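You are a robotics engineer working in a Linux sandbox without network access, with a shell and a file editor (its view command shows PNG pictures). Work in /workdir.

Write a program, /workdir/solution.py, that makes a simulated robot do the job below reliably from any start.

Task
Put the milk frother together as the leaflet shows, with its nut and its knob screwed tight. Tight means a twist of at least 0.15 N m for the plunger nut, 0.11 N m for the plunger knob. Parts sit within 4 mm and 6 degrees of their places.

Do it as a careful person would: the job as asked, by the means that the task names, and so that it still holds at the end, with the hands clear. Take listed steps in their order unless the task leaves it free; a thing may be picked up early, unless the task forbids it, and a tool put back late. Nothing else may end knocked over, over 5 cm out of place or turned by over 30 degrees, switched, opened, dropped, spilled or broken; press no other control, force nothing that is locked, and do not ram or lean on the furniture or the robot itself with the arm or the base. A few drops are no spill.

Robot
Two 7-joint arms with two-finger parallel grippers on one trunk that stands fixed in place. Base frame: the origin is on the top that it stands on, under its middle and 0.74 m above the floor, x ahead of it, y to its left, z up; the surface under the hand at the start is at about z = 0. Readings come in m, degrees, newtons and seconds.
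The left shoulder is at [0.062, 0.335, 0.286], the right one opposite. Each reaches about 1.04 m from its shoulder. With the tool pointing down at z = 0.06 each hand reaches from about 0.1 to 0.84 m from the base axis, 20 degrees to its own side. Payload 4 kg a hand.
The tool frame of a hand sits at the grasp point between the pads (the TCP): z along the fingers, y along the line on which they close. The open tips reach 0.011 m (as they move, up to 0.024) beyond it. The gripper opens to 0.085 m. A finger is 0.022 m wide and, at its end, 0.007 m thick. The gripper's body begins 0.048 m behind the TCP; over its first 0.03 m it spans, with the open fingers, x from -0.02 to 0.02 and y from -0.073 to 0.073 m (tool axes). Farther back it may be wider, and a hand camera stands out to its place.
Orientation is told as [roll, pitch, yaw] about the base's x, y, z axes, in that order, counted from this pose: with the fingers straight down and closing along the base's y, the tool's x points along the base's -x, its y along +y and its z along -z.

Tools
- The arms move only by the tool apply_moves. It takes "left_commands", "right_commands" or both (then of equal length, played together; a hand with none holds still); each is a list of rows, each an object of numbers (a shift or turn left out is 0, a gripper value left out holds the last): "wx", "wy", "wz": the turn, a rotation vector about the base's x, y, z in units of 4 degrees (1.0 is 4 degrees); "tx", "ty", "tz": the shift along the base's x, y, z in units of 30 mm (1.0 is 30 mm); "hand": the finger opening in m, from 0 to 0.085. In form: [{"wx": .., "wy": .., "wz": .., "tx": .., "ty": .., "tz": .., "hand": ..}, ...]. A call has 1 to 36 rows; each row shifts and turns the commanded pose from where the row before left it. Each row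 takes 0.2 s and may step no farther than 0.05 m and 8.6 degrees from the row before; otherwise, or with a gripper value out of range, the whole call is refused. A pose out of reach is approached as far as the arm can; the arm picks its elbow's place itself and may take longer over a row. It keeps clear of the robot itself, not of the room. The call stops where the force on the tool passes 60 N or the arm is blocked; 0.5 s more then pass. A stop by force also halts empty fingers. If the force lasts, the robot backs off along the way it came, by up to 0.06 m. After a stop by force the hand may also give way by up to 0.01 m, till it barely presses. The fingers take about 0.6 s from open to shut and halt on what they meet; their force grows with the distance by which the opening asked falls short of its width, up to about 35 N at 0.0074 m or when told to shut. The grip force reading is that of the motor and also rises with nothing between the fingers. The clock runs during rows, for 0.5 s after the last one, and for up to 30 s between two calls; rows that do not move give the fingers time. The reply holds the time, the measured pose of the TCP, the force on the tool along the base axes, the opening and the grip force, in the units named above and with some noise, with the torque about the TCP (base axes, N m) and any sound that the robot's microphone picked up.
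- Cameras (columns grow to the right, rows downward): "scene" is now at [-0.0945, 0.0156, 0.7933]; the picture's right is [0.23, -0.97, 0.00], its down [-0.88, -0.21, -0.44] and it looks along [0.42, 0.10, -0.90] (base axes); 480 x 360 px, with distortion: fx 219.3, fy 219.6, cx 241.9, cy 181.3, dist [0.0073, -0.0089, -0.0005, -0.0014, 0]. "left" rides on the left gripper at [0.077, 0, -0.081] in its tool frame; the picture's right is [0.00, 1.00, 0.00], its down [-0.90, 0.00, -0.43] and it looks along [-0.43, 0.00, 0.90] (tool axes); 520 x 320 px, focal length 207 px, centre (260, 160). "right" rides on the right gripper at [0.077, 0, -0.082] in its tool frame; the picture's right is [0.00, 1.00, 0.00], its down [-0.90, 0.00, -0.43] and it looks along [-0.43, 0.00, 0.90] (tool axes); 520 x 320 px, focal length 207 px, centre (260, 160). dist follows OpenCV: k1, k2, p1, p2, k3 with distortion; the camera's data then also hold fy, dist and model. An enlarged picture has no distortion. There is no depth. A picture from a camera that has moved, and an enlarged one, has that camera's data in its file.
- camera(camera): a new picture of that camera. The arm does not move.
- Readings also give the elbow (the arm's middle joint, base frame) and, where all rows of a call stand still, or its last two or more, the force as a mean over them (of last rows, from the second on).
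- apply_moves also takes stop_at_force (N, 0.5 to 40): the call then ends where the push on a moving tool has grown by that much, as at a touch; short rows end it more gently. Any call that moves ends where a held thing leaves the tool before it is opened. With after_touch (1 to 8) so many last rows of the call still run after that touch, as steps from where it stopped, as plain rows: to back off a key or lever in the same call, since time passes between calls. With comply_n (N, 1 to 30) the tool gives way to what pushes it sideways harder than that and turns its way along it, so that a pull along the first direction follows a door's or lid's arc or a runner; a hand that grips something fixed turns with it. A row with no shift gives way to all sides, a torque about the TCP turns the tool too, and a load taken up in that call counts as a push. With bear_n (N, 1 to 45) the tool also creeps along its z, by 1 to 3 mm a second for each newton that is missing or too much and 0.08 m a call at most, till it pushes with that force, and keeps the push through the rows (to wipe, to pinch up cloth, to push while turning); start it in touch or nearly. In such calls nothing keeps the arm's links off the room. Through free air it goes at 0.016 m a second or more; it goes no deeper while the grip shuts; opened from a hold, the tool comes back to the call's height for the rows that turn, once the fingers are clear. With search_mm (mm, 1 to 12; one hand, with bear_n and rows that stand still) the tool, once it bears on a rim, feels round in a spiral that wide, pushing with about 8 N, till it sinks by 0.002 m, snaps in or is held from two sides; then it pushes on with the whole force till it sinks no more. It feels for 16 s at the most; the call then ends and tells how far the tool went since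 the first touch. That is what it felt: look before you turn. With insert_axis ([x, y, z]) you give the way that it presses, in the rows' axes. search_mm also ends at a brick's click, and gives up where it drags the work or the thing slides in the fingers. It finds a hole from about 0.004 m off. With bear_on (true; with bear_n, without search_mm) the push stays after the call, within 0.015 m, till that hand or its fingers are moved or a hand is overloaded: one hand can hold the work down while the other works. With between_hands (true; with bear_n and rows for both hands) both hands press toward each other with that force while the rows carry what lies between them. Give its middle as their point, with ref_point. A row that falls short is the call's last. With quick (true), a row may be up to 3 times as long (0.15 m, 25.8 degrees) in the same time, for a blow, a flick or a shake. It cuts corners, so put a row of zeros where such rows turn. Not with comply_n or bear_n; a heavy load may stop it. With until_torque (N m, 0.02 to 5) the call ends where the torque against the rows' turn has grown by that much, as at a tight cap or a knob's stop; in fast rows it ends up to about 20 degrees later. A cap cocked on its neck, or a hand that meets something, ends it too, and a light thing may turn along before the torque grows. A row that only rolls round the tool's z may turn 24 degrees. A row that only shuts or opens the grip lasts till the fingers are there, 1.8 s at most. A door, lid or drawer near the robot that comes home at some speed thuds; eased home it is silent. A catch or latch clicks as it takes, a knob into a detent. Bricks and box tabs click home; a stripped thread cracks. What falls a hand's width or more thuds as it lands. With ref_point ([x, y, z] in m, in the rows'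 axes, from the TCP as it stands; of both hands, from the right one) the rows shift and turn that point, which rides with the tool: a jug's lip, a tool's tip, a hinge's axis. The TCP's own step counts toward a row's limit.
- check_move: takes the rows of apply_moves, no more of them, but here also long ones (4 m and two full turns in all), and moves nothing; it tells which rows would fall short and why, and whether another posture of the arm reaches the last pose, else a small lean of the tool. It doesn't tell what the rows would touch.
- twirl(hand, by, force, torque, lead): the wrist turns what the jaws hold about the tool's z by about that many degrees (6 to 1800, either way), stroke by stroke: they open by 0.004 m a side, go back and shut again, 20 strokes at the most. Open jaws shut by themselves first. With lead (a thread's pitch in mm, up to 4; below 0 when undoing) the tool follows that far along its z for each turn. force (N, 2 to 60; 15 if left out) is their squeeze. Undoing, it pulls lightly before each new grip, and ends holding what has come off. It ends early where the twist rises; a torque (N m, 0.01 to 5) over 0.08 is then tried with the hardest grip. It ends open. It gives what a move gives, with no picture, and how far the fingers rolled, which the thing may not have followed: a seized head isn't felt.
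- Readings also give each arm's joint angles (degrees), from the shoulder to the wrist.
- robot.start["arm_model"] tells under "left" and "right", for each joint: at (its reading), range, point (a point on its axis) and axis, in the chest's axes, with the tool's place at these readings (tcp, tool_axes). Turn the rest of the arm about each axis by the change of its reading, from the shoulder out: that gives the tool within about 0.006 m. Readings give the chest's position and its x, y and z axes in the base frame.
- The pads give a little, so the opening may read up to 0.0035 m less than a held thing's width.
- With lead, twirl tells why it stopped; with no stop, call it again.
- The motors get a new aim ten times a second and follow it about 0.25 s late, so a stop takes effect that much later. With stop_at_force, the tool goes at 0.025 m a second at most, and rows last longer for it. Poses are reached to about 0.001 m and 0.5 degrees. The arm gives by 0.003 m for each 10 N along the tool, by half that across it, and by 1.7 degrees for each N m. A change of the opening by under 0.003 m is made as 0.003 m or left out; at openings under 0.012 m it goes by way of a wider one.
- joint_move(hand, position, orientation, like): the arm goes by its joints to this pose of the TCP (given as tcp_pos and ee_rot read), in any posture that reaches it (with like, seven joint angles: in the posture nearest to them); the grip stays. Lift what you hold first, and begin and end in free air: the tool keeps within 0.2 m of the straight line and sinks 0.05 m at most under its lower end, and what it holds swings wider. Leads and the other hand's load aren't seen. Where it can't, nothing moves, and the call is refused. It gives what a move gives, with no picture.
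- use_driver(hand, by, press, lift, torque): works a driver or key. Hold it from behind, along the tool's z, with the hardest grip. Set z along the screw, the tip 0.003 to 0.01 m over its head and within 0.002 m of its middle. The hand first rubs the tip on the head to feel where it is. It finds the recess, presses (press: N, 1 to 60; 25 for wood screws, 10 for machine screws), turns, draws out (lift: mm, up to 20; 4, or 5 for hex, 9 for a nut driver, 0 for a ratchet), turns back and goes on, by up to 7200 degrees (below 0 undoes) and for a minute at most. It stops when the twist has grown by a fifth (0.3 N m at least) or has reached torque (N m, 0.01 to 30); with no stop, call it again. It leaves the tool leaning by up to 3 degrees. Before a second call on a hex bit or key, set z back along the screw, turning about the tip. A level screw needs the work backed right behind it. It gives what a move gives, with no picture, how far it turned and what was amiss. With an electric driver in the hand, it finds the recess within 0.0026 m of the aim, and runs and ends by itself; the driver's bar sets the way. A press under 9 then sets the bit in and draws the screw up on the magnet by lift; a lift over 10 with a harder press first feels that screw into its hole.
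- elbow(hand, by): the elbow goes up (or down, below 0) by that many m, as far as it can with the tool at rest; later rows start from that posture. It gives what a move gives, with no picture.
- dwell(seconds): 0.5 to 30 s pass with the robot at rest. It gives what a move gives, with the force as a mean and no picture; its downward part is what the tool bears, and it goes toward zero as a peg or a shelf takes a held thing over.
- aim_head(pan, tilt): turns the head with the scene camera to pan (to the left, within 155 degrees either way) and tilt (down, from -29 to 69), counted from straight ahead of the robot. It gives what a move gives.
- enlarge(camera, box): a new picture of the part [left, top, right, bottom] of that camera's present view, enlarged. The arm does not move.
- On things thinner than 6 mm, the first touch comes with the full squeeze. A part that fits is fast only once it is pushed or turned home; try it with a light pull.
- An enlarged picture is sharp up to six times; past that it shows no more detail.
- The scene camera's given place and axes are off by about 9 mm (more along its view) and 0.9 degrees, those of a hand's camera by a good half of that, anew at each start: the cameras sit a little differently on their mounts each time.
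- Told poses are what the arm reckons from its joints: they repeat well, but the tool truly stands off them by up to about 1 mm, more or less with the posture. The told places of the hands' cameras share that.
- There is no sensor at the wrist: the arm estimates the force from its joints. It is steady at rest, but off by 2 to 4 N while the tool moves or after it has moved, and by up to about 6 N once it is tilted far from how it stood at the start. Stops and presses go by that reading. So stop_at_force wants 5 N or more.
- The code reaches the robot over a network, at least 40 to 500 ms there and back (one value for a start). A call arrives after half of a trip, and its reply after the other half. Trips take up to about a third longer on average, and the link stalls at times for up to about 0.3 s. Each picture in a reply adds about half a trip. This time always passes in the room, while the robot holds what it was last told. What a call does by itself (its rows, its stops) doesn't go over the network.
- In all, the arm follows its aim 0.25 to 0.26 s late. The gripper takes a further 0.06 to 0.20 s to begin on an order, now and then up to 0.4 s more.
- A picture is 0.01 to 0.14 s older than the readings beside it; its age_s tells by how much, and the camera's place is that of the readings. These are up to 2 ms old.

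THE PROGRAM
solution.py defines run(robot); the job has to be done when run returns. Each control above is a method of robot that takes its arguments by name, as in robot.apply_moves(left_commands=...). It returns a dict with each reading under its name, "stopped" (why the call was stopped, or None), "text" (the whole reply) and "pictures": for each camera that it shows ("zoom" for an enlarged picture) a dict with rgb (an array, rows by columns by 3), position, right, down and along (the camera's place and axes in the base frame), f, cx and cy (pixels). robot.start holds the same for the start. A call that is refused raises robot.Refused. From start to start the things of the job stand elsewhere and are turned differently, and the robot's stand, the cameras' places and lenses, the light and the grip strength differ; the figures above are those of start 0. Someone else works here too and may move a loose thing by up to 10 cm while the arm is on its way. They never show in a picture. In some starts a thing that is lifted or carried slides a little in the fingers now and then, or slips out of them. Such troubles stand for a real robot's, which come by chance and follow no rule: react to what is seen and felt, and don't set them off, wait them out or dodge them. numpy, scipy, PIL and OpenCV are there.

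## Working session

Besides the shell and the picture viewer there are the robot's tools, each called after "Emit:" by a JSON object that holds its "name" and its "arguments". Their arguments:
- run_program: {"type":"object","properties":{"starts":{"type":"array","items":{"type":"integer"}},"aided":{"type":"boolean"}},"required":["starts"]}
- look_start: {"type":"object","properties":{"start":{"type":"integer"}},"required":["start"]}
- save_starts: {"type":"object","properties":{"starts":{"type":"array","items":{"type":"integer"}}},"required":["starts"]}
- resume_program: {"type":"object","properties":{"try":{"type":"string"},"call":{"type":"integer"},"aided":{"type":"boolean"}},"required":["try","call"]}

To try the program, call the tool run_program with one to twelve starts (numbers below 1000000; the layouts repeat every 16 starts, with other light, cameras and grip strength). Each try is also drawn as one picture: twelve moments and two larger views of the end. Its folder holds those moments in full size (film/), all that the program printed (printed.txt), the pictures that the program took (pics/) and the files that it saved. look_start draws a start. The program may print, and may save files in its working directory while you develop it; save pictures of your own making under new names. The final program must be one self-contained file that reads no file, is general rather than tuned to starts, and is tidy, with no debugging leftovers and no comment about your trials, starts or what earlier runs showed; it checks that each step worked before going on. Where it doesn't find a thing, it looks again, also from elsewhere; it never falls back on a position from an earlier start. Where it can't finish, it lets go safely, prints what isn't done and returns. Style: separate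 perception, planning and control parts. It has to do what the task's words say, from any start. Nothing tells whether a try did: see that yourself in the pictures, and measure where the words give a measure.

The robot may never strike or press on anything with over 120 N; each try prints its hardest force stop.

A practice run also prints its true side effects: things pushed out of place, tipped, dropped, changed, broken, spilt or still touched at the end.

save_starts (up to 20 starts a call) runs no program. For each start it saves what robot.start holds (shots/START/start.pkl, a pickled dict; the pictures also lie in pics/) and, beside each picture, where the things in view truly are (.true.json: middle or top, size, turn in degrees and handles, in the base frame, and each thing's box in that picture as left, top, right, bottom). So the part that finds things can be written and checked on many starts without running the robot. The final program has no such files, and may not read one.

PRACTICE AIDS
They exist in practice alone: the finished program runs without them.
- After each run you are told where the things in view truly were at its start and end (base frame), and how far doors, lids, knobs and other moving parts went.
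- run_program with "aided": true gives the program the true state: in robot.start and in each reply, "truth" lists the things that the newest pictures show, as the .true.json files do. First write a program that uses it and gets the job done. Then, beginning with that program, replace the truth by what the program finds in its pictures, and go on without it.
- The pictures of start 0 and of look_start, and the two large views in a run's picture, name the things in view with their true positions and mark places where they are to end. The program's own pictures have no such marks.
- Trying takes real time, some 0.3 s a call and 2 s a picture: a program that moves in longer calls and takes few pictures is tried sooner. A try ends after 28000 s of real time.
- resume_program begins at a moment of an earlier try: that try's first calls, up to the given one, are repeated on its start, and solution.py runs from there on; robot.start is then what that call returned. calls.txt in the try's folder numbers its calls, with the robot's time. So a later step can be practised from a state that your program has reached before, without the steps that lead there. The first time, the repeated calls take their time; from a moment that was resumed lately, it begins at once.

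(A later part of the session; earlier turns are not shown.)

View /workdir/dev/m.png

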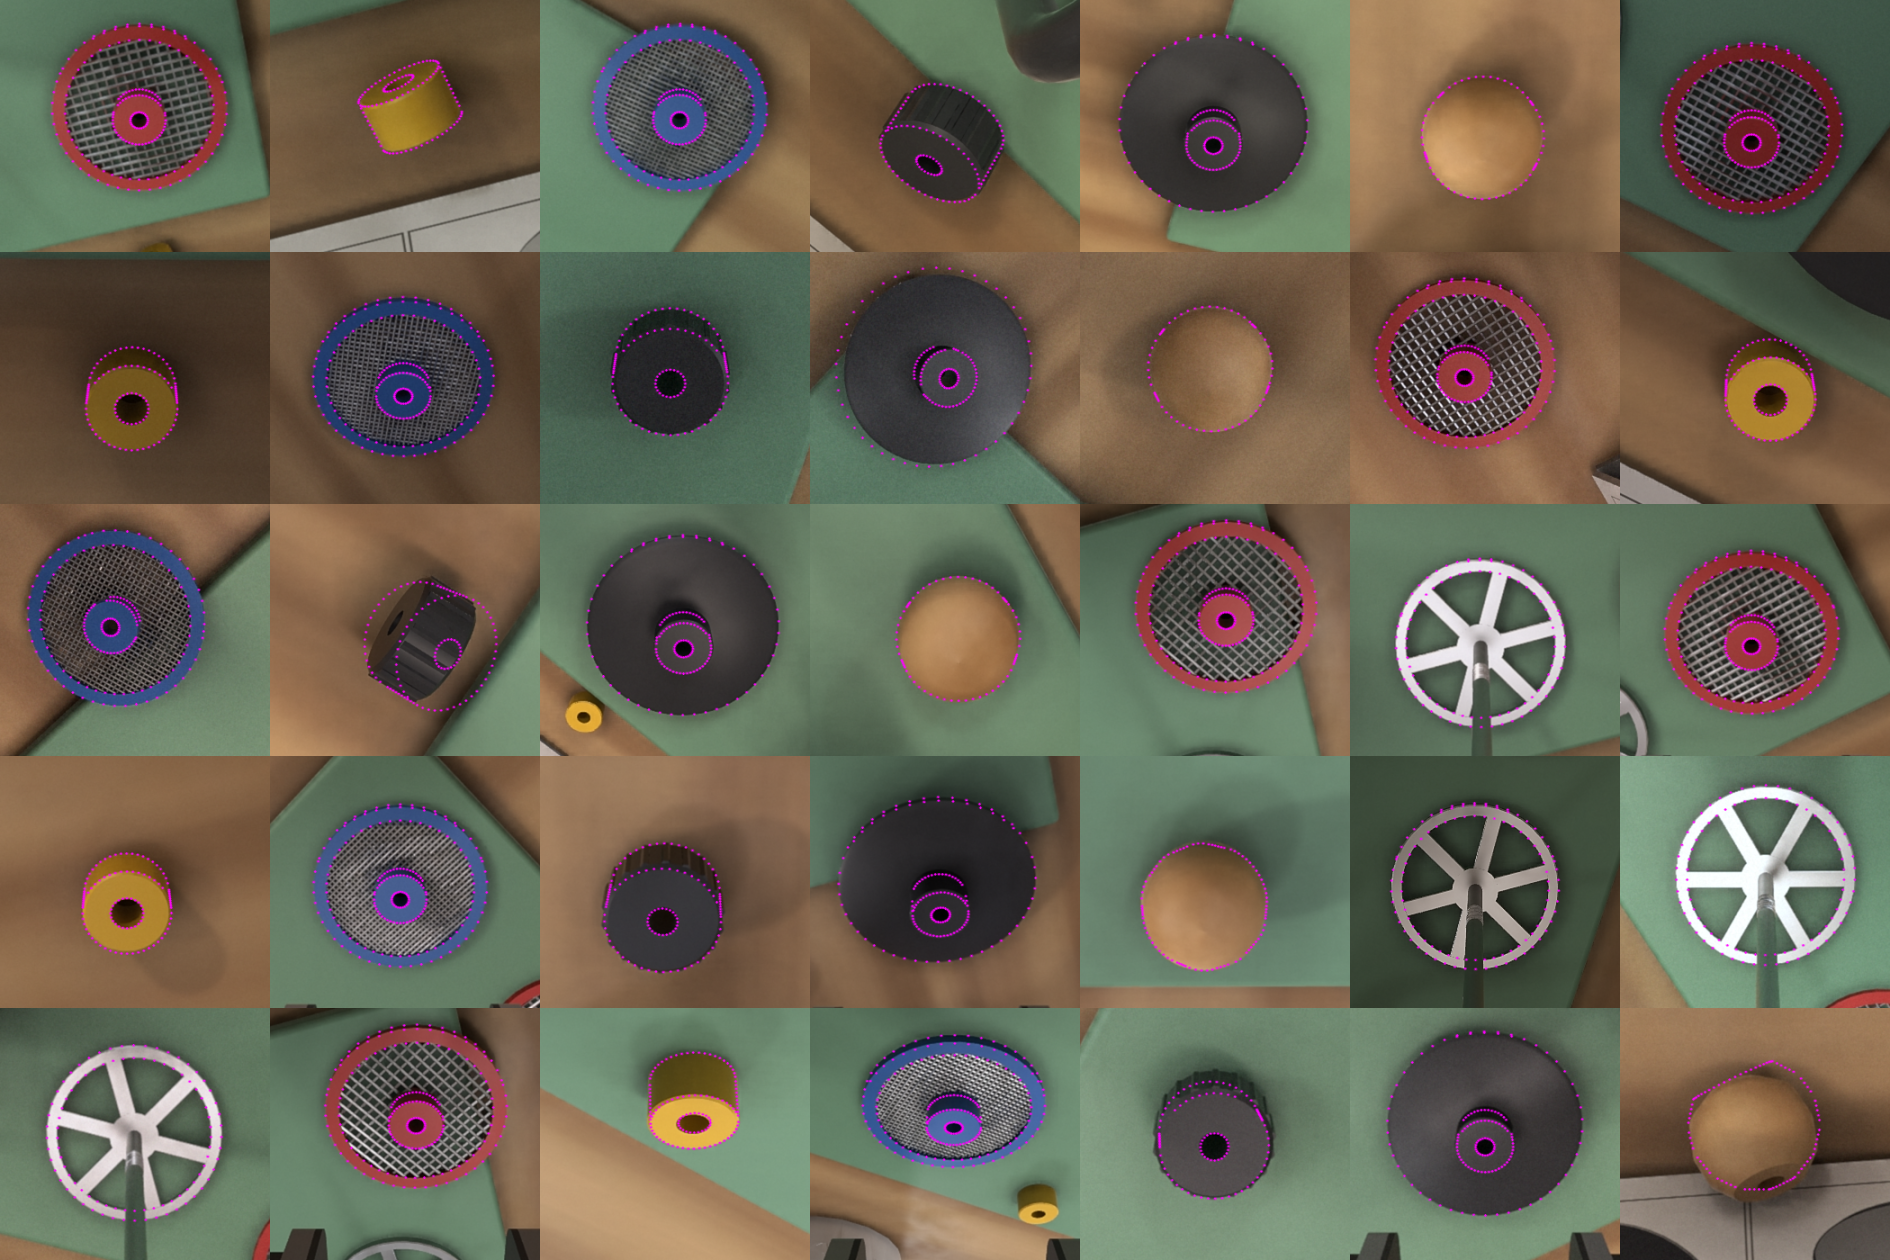

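```bash
cd /workdir; ls; ls src dev runs; wc -l src/*; cat src/a_geometry.py src/b_parts.py
```

```text
dev
pics
runs
shots
solution.py
src
start0
dev:
data_run.py
dry.py
exp_head.py
fake.py
ld.py
lib0.py
m.png
m2.png
m3.png
mont.py
ortho.py
recm.py
sheet.py
sheet0.png
sheet1.png
stub.py
t1.py
x.sh

runs:
002_start1
003_start1
004_start1
005_start1
006_start4
007_start4
008_start4
009_start4
010_start4
011_start4
012_start4
013_start4
014_start4
015_start4
016_start4
017_start4
018_start4
019_start4
020_start4
021_start16
021_start17
021_start25
021_start29
022_start29
023_start29
024_start18
024_start19
024_start20
024_start21
024_start22
024_start23
024_start24
024_start26
024_start27
024_start28
024_start29
024_start31
025_start20
026_start20
026_start23
026_start26
026_start27
026_start29

src:
a_geometry.py
b_parts.py
c1_find.py
c2_fit.py
d_planning.py
e_control.py
  128 src/a_geometry.py
   72 src/b_parts.py
  154 src/c1_find.py
  113 src/c2_fit.py
  252 src/d_planning.py
  166 src/e_control.py
  885 total
"""Put a milk frother together as its leaflet shows.

Order of work: plunger into the jug; coarse sieve, spacer, fine sieve and nut onto its rod; the nut
screwed tight (for this the plunger comes out of the jug and goes back in); lid; knob screwed tight.

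The file has five parts: geometry, perception, planning, control and the job itself.
Lengths are in metres, angles in degrees and forces in newtons. A pose is a 4 x 4 matrix in the
base frame. Functions on poses and points take whole arrays of them.
"""
from dataclasses import dataclass
from functools import cached_property

import cv2
import numpy as np
from scipy.spatial import ConvexHull
from scipy.spatial.transform import Rotation

# ======================================================================================
# Geometry
# ======================================================================================

UP = np.array([0.0, 0.0, 1.0])
FLAT = np.array([1.0, 1.0, 0.0])
TOOL_DOWN = np.diag([-1.0, 1.0, -1.0])


class Trouble(Exception):
    """A step did not work."""


def length(v):
    return np.linalg.norm(v, axis=-1)


def unit(v):
    v = np.asarray(v, float)
    return v / (length(v)[..., None] + 1e-12)


def dot(a, b):
    return np.sum(a * b, axis=-1)


def angle(a, b):
    return np.degrees(np.arccos(np.clip(dot(unit(a), unit(b)), -1, 1)))


def heading(azimuth):
    a = np.radians(azimuth)
    return np.stack([np.cos(a), np.sin(a), np.zeros_like(a)], -1)


def rotation(vector):
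    """Rotation matrices from rotation vectors in degrees."""
    vector = np.asarray(vector, float)
    matrices = Rotation.from_rotvec(vector.reshape(-1, 3), degrees=True).as_matrix()
    return matrices.reshape(vector.shape + (3,))


def turn_between(start, end):
    """Rotation vectors, in degrees and base axes, that take one orientation to another."""
    change = end[..., :3, :3] @ np.swapaxes(start[..., :3, :3], -1, -2)
    vectors = Rotation.from_matrix(change.reshape(-1, 3, 3)).as_rotvec(degrees=True)
    return vectors.reshape(change.shape[:-1])


def axes(z, x_hint):
    """Orientation with the given z axis and its x axis as near to the hint as may be."""
    z = unit(z)
    x = unit(x_hint - z * dot(z, x_hint)[..., None])
    return np.stack(np.broadcast_arrays(x, np.cross(z, x), z), -1)


def axes_round(z):
    """Some orientation with the given z axis."""
    return axes(z, np.eye(3)[np.argmin(np.abs(z))])


def pose(position, orientation):
    position = np.asarray(position, float)
    result = np.zeros(np.broadcast_shapes(position.shape[:-1], orientation.shape[:-2]) + (4, 4))
    result[..., :3, :3], result[..., :3, 3], result[..., 3, 3] = orientation, position, 1
    return result


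def origin(poses):
    return poses[..., :3, 3]


def carry(poses, points):
    """Base-frame places of points that are given in the frame of each pose."""
    return np.asarray(points) @ np.swapaxes(poses[..., :3, :3], -1, -2) + origin(poses)[..., None, :]


def shifted(poses, shift):
    return pose(origin(poses) + shift, poses[..., :3, :3])


def backed(poses, distance):
    """Tool poses drawn back along the fingers."""
    return shifted(poses, -distance * poses[..., :3, 2])


def turned(poses, vector, pivot):
    spin = rotation(vector)
    lever = (spin @ (origin(poses) - pivot)[..., None])[..., 0]
    return pose(pivot + lever, spin @ poses[..., :3, :3])


def between(start, end, count):
    """Evenly spaced poses after `start` up to `end`, along a new axis before the matrices."""
    share = np.arange(1, count + 1)[:, None] / count
    positions = origin(start)[..., None, :] + share * (origin(end) - origin(start))[..., None, :]
    spin = rotation(share * turn_between(start, end)[..., None, :])
    return pose(positions, spin @ start[..., None, :3, :3])


def route(*stations, step=0.03, turn=8.0):
    """Poses in short steps through the stations, the first station included."""
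    stations = np.broadcast_arrays(*stations)
    legs = [stations[0][..., None, :, :]]
    for start, end in zip(stations, stations[1:]):
        steps = max(length(origin(end) - origin(start)).max() / step,
                    length(turn_between(start, end)).max() / turn)
        legs.append(between(start, end, max(1, int(np.ceil(steps)))))
    return np.concatenate(legs, -3)


# The parts. Each has its own frame: the origin in the middle of its underside, z along its bore.

JUG, PLUNGER, COARSE, SPACER = 'jug', 'plunger', 'coarse sieve', 'spacer'
FINE, NUT, LID, KNOB = 'fine sieve', 'nut', 'lid', 'knob'


@dataclass(frozen=True)
class Part:
    drums: tuple            # cylinders that hold it: radius, bottom, top
    rings: tuple            # what tells it from afar: kind of surface, radius, height, whether it is there
    middle: float           # the height at which those rings place it
    profile: tuple          # its outline from the bottom up: radius, height
    marks: tuple            # circles on its faces: radius, height, which way the face looks
    grip: float = 0.0       # height of the middle of the stretch that the pads take
    reach: float = 0.0      # how far the fingertips may go below that
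    width: float = 0.0      # its width there
    disc: float = 0.0       # top of the disc that the fingertips stay above
    reversible: bool = False

    @property
    def radius(self):
        return max(drum[0] for drum in self.drums)

    @property
    def height(self):
        return max(drum[2] for drum in self.drums)


def sieve(colour):
    return Part(drums=((0.034, 0, 0.004), (0.010, 0.004, 0.011)),
                rings=((colour, 0.031, 0.004, True), (colour, 0.006, 0.010, True), (colour, 0.042, 0, False)),
                middle=0.004, profile=((0.034, 0), (0.034, 0.004), (0.010, 0.004), (0.010, 0.011)),
                marks=((0.029, 0.004, 1), (0.0033, 0.011, 1)), grip=0.0075, reach=0.0025, width=0.020, disc=0.004)


def collar(colour, radius, height, reach):
    return Part(drums=((radius, 0, height),),
                rings=((colour, 0.6 * radius, height / 2, True), ('ground', radius + 0.009, height / 2, True)),
                middle=height / 2, profile=((radius, 0), (radius, height)),
                marks=((0.0033, 0, -1), (0.0033, height, 1)),
                grip=height / 2, reach=reach, width=2 * radius, reversible=True)


PARTS = {
    JUG: Part(drums=((0.039, 0, 0.105),),
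              rings=(('grey', 0.018, 0.105, True), ('grey', 0.033, 0.105, True), ('gleam', 0.0385, 0.105, True),
                     ('gleam', 0.032, 0.105, False), ('ground', 0.046, 0.105, True)),
              middle=0.105, profile=(), marks=((0.039, 0.105, 1), (0.037, 0.105, 1))),
    PLUNGER: Part(drums=((0.033, 0, 0.004), (0.003, 0.004, 0.150)),
                  rings=(('grey', 0.031, 0.004, True), ('gleam', 0.031, 0.004, True), ('grey', 0.004, 0.004, True),
                         ('ground', 0.022, 0.004, True), ('ground', 0.039, 0.004, True)),
                  middle=0.004, profile=((0.033, 0), (0.033, 0.004)), marks=((0.029, 0.004, 1),),
                  grip=0.136, reach=0.014, width=0.006),
    COARSE: sieve('red'),
    SPACER: collar('yellow', 0.009, 0.011, reach=0.0035),
    FINE: sieve('blue'),
    NUT: collar('black', 0.0128, 0.014, reach=0.0045),
    LID: Part(drums=((0.036, 0, 0.008), (0.041, 0.008, 0.011), (0.011, 0.011, 0.027)),
              rings=(('black', 0.012, 0.011, True), ('black', 0.024, 0.011, True), ('black', 0.034, 0.011, True),
                     ('gleam', 0.042, 0.011, False), ('ground', 0.048, 0.011, True)),
              middle=0.011, profile=((0.041, 0.008), (0.041, 0.011), (0.011, 0.0145), (0.011, 0.027)),
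              marks=((0.0037, 0.027, 1),), grip=0.021, reach=0.0055, width=0.022, disc=0.0145),
    KNOB: Part(drums=((0.015, 0, 0.026),), rings=(('wood', 0.004, 0.011, True), ('wood', 0.010, 0.011, True)),
               middle=0.011,
               profile=((0.010, 0), (0.0138, 0.005), (0.015, 0.011), (0.0135, 0.0175), (0.0093, 0.0227), (0.0035, 0.0256)),
               marks=((0.0030, 0, -1),), grip=0.011, reach=0.008, width=0.030),
}
BOARD_TOP = 0.010
JUG_FLOOR = 0.004
HANDLE = (0.056, 0.022, 0.015, 0.100)       # distance from the jug's axis, radius, bottom, top
```

```bash
cd /workdir; cat src/c1_find.py src/c2_fit.py
```

```text
# ======================================================================================
# Perception
# ======================================================================================

# Colours, as the logarithms of red over green and of blue over green.
HUES = {'grey': (0.04, -0.01), 'green': (-0.19, -0.20), 'wood': (0.25, -0.33),
        'red': (0.62, -0.03), 'yellow': (0.28, -0.85), 'blue': (-0.25, 0.36)}
CELL = 0.002                # of the maps that show the table from above


class View:
    """A picture with its camera."""

    def __init__(self, picture, mount=np.eye(4)):
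        self.told = pose(picture['position'], axes(picture['along'], picture['right']))
        self.camera = self.told @ mount
        self.rgb = np.asarray(picture['rgb'], np.float32)
        self.focal, self.centre = picture['f'], np.array([picture['cx'], picture['cy']])
        self.size = np.array(self.rgb.shape[1::-1])
        self.blurs = {}

    @property
    def eye(self):
        return origin(self.camera)

    def project(self, points):
        local = (points - self.eye) @ self.camera[:3, :3]
        return self.centre + self.focal * local[..., :2] / np.maximum(local[..., 2:], 1e-3)

    def shows(self, points):
        pixels = self.project(points)
        return ((pixels > 1) & (pixels < self.size - 2)).all(-1)

    def sample(self, image, points, outside=cv2.BORDER_CONSTANT):
        """The values of an image of this view at points in space."""
        pixels = self.project(points).reshape(-1, 2).astype(np.float32)
        padded = np.resize(pixels, (len(pixels) // 1024 + 1, 1024, 2))
        values = cv2.remap(image, padded, None, cv2.INTER_LINEAR, borderMode=outside)
        return values.reshape(-1, *image.shape[2:])[:len(pixels)].reshape(points.shape[:-1] + image.shape[2:])

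    def blurred(self, width):
        width = max(0.8, round(float(width) * 2) / 2)
        if width not in self.blurs:
            self.blurs[width] = cv2.GaussianBlur(self.rgb, (0, 0), width)
        return self.blurs[width]

    def slide(self, point, height):
        """The point at that height which is seen in the same place."""
        return self.eye + (point - self.eye) * ((height - self.eye[2]) / (point[..., 2] - self.eye[2]))[..., None]

    @cached_property
    def kinds(self):
        """For each kind of surface, how much each pixel looks like it (0 to 1)."""
        logs = np.log(self.blurred(0.8) + 4)
        hues, known = logs[..., ::2] - logs[..., 1:2], np.float32(list(HUES.values()))
        off = hues[::6, ::6].reshape(-1, 1, 2) - known[:3]
        cast = np.median(off[np.arange(len(off)), length(off).argmin(1)], 0)
        nearness = -np.sum((hues[..., None, :] - cast - known) ** 2, -1) / 0.02
        shares = np.exp(nearness - nearness.max(-1, keepdims=True))
        kinds = dict(zip(HUES, np.moveaxis(shares / shares.sum(-1, keepdims=True), -1, 0).copy()))
        kinds['ground'] = kinds['green'] + kinds['wood']
        light = logs.max(-1)
        usual = np.average(light, weights=kinds['ground'] + 1e-6)
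        kinds['black'] = kinds['grey'] * np.clip((usual - light - 0.05) / 0.3, 0, 1)
        lines = cv2.morphologyEx(logs.min(-1), cv2.MORPH_TOPHAT, np.ones((9, 9), np.uint8))
        kinds['gleam'] = cv2.dilate(np.clip(lines / 0.25, 0, 1), np.ones((2, 2), np.uint8))
        return {kind: np.float32(image) for kind, image in kinds.items()}


def table_grid(middle, half_width, frame=np.eye(3)):
    steps = np.arange(-half_width, half_width, CELL)
    return middle * FLAT + steps[:, None, None] * frame[:, 0] + steps[None, :, None] * frame[:, 1]


def ring_mean(image, radius):
    size = int(radius / CELL) + 2
    rows, columns = np.mgrid[-size:size + 1, -size:size + 1]
    ring = np.clip(1 - np.abs(np.hypot(rows, columns) - radius / CELL), 0, None)
    return cv2.filter2D(image, -1, np.float32(ring / ring.sum()), borderType=cv2.BORDER_CONSTANT)


def roundness(view, centres, radius):
    """How well the picture shows the outline of a ball at each of these places."""
    sight = np.swapaxes(axes(centres - view.eye, view.camera[:3, 0]), -1, -2)
    outward, along = (heading(np.arange(start, start + 360, 18)) @ sight for start in (0, 90))
    outline, contrasts = centres[..., None, :] + radius * outward, []
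    for way in (outward, along):
        before, after = (view.sample(view.blurred(0.8), outline + step * way, cv2.BORDER_REPLICATE)
                         for step in (-0.0013, 0.0013))
        contrasts.append(length(after - before) / (before.mean(-1) + 20))
    across, along = contrasts
    return np.mean((across - along) / (across + along + 0.05), -1)


def sightings(view, name, grid):
    """Where on the table a part may be, as (score, the middle of the part), best first."""
    part, scores = PARTS[name], np.ones(grid.shape[:2], np.float32)
    for kind, radius, height, wanted in part.rings:
        seen = view.sample(view.kinds[kind], grid + (height + BOARD_TOP / 2) * UP)
        share = np.clip(ring_mean(seen, radius), 0, 1)
        scores *= share if wanted else 1 - share
    middles = grid + (part.middle + BOARD_TOP / 2) * UP
    if name == KNOB:
        scores[scores < 0.4] = 0
        scores[scores > 0] *= roundness(view, middles[scores > 0], part.radius)
    peaks = np.argwhere((scores == cv2.dilate(scores, np.ones((15, 15), np.uint8))) & (scores > 0.03))
    found = [(float(scores[row, column]), middles[row, column]) for row, column in peaks]
    return sorted(found, key=lambda sighting: -sighting[0])[:8]


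class Board:
    """The green board: x along it, y towards the back of the table."""

    def __init__(self, view):
        grid = table_grid(np.array([0.35, 0.0, 0.0]), 0.7) + BOARD_TOP * UP
        green = cv2.morphologyEx(np.uint8(view.sample(view.kinds['green'], grid) > 0.5),
                                 cv2.MORPH_OPEN, np.ones((9, 9), np.uint8))
        count, labels, stats, _ = cv2.connectedComponentsWithStats(cv2.dilate(green, np.ones((21, 21), np.uint8)))
        if count < 2:
            raise Trouble('the board is not in view')
        points = grid[(labels == 1 + stats[1:, cv2.CC_STAT_AREA].argmax()) & (green > 0)] * FLAT
        frames = rotation(np.arange(-180, 0, 0.5)[:, None] * UP)
        low, high = np.percentile(points[::5] @ frames, (0.3, 99.7), axis=1)
        spans = (high - low)[:, :2]
        best = np.argmin(spans.prod(-1) + (spans[:, 0] < spans[:, 1]))
        self.place = pose(frames[best] @ (low + high)[best] / 2, frames[best])
        self.half_size = spans[best] / 2

    def corners(self, margin):
        return carry(self.place, [(*(self.half_size + margin) * signs, 0)
                                  for signs in ((1, 1), (1, -1), (-1, -1), (-1, 1))])


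class Backdrop:
    """Where the free table ends behind the board: at the leaflet's foot, or else at the wall."""

    HALF_WIDTH = 0.6

    def __init__(self, view, board):
        self.place = board.place
        grid = table_grid(origin(board.place), self.HALF_WIDTH, board.place[:3, :3])
        covered = cv2.medianBlur(np.uint8(view.sample(1 - view.kinds['ground'], grid) > 0.5), 25)
        covered = cv2.morphologyEx(covered, cv2.MORPH_OPEN, np.ones((55, 21), np.uint8))
        behind = np.arange(covered.shape[1]) * CELL - self.HALF_WIDTH
        feet = np.where(covered & (behind > board.half_size[1]), behind, self.HALF_WIDTH).min(1)
        self.feet = cv2.erode(feet[None], np.ones((1, 41), np.uint8))[0]

    def depth(self, points):
        """How far points are behind that line."""
        local = (points[..., :3] - origin(self.place)) @ self.place[:3, :2]
        return local[..., 1] - np.interp((local[..., 0] + self.HALF_WIDTH) / CELL,
                                         np.arange(len(self.feet)), self.feet)


def outline(part, places, eye):
    """Points on a part's edges as seen from the eye, the way across each edge, and which are in sight."""
    eyes = carry(np.linalg.inv(places), [eye])
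    corners = np.array(part.profile).reshape(-1, 2)
    sides = unit(np.diff(corners, axis=0)[:, ::-1] * [1, -1])
    faces = np.r_[[(0, -1)], sides, [(0, 1)]]
    circles = [(*corner, below, above) for corner, below, above in zip(corners, faces, faces[1:])]
    circles += [(radius, height, np.array([0, way]), np.array([1, way])) for radius, height, way in part.marks]
    points, tangents, seen = [], [], []
    for index, (radius, height, below, above) in enumerate(circles):
        out = heading(np.linspace(0, 360, 24 if radius < 0.006 else 48, endpoint=False))
        ring = radius * out + height * UP
        first, second = (dot(unit(eyes - ring), face[0] * out + face[1] * UP) for face in (below, above))
        if index >= len(corners):
            visible = first > 0.2
        else:
            convex = below[0] * above[1] - below[1] * above[0] > 0
            crease = (np.minimum(first, second) > 0.15) & (dot(below, above) < 0.75)
            visible = crease | (convex & (first * second < 0))
        points.append(np.broadcast_to(ring, visible.shape + (3,)))
        tangents.append(np.broadcast_to(np.cross(UP, out), visible.shape + (3,)))
        seen.append(visible)

    # Each side also shows two straight edges, where the line of sight grazes it.
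    bearing = np.degrees(np.arctan2(eyes[..., 1], eyes[..., 0]))
    for low, high, side in zip(corners, corners[1:], sides):
        count = int(min(10, 12 * length(high - low) / corners[:, 0].max()))
        if side[0] < 0.3 or count == 0:
            continue
        cosine = (dot(low, side) - side[1] * eyes[..., 2]) / (side[0] * length(eyes[..., :2]) + 1e-9)
        out = heading(bearing + np.repeat([-1, 1], count) * np.degrees(np.arccos(np.clip(cosine, -1, 1))))
        radius, height = np.tile(np.linspace(low, high, count + 2)[1:-1], (2, 1)).T
        points.append(radius[:, None] * out + height[:, None] * UP)
        tangents.append((high - low)[0] * out + (high - low)[1] * UP)
        seen.append(np.broadcast_to((np.abs(cosine) < 1) & (np.abs(unit(eyes)[..., 2]) < 0.97), out.shape[:-1]))
    points = carry(places, np.concatenate(points, -2))
    tangents = np.concatenate(tangents, -2) @ np.swapaxes(places[..., :3, :3], -1, -2)
    return points, unit(np.cross(tangents, points - eye)), np.concatenate(seen, -1)


def edges(view, points, normals, reach):
    """How far along its normal the edge near each point lies, and how clear it is (0 to 1)."""
    pixel = np.median(length(points - view.eye)) / view.focal
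    step = max(reach / 8, 0.7 * pixel)
    count = int(np.ceil(reach / step)) + 2
    offsets = np.arange(-count, count + 1) * step
    lines = view.sample(view.blurred(0.7 * step / pixel),
                        points[..., None, :] + offsets[:, None] * normals[..., None, :], cv2.BORDER_REPLICATE)
    slopes = length(lines[..., 2:, :] - lines[..., :-2, :]) / (lines.mean((-1, -2))[..., None] + 20)
    tops = (slopes[..., 1:-1] >= slopes[..., 2:]) & (slopes[..., 1:-1] >= slopes[..., :-2])
    clearness = tops * slopes[..., 1:-1] / (slopes[..., 1:-1] + 0.1)
    best = np.argmax(clearness * (1 - 0.4 * (offsets[2:-2] / offsets[-3]) ** 2), -1)[..., None]
    before, peak, after = (np.take_along_axis(slopes, best + shift, -1)[..., 0] for shift in range(3))
    fraction = np.clip((after - before) / (2 * (2 * peak - before - after) + 1e-9), -0.5, 0.5)
    return offsets[2:-2][best[..., 0]] + step * fraction, np.take_along_axis(clearness, best, -1)[..., 0], pixel


def robust_solution(rows, misses, weights, scale, prior, wanted):
    """Least squares that heeds misses far beyond the scale little, drawn toward `wanted` by the prior."""
    change = np.zeros(wanted.shape)
    for widen in (4, 2, 1, 1):
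        left = misses - (rows @ change[..., None])[..., 0]
        heeded = np.swapaxes(rows * (weights / (1 + (left / (widen * scale)) ** 2) ** 2)[..., None], -1, -2)
        heeded /= 10 * scale ** 2
        change = np.linalg.solve(heeded @ rows + prior,
                                 heeded @ misses[..., None] + prior @ wanted[..., None])[..., 0]
    return change


def fit(views, part, guesses, play, tilt, reach=0.003, hidden=None):
    """Fit a part's outline to the pictures, from each of the guesses.

    `play` is how far its middle may well be off along x, y and z, `tilt` how far its axis may.
    Returns the places and, for each, how much of the outline the pictures bear out (0 to 1).
    """
    prior = np.diag(np.r_[play, np.full(3, np.radians(tilt))] ** -2.0)
    places = guesses
    for reach in reach * np.array([1, 1, 0.6, 0.4, 0.25, 0.15, 0.1, 0.1]):
        middles = carry(places, [part.middle * UP])
        rows, misses, weights, seens, nearness = [], [], [], [], []
        for view in views:
            points, normals, seen = outline(part, places, view.eye)
            seen = seen & view.shows(points) & (True if hidden is None else ~hidden(points))
            miss, clearness, pixel = edges(view, points, normals, reach)
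            rows.append(np.concatenate([normals, np.cross(points - middles, normals)], -1))
            misses.append(miss), seens.append(seen), weights.append(seen * clearness)
            nearness.append(np.exp(-(miss / max(0.00025, pixel)) ** 2 / 2))
        rows = np.concatenate(rows, -2)
        misses, weights, seens, nearness = (np.concatenate(a, -1) for a in (misses, weights, seens, nearness))
        back = np.concatenate([(carry(guesses, [part.middle * UP]) - middles)[..., 0, :],
                               np.radians(turn_between(places, guesses))], -1)
        change = robust_solution(rows, misses, weights, max(reach / 4, 0.0002), prior, back)
        places = shifted(turned(places, np.degrees(change[..., 3:]), middles[..., 0, :]), change[..., :3])
    return places, np.sum(weights * nearness, -1) / np.maximum(seens.sum(-1), 30)


def lowest(part, axis):
    """The height of a part's lowest point over its origin, with its axis as given."""
    radius, height = np.array(part.profile + ((part.drums[0][0], 0),) * bool(part.disc)).T
    return np.min(axis[..., 2:] * height - length(axis * FLAT)[..., None] * radius, -1)


def lying_places(name, view, middle):
    """The ways in which a part that is seen there may lie, upright first, on the table and on the board."""
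    part = PARTS[name]
    tilts = {KNOB: (70, 100, 130, 160), SPACER: (35, 65, 90), NUT: (35, 65, 90), PLUNGER: (), JUG: ()}.get(name, (14,))
    turns = np.array([0 * UP] + [tilt * heading(bearing) for tilt in tilts for bearing in range(0, 360, 30)])
    frames = np.repeat(rotation(turns), 2, 0)
    axis = frames[..., 2]
    heights = np.tile([0, BOARD_TOP], len(turns)) - lowest(part, axis) + part.middle * axis[:, 2]
    return pose(view.slide(middle, heights) - part.middle * axis, frames)
```

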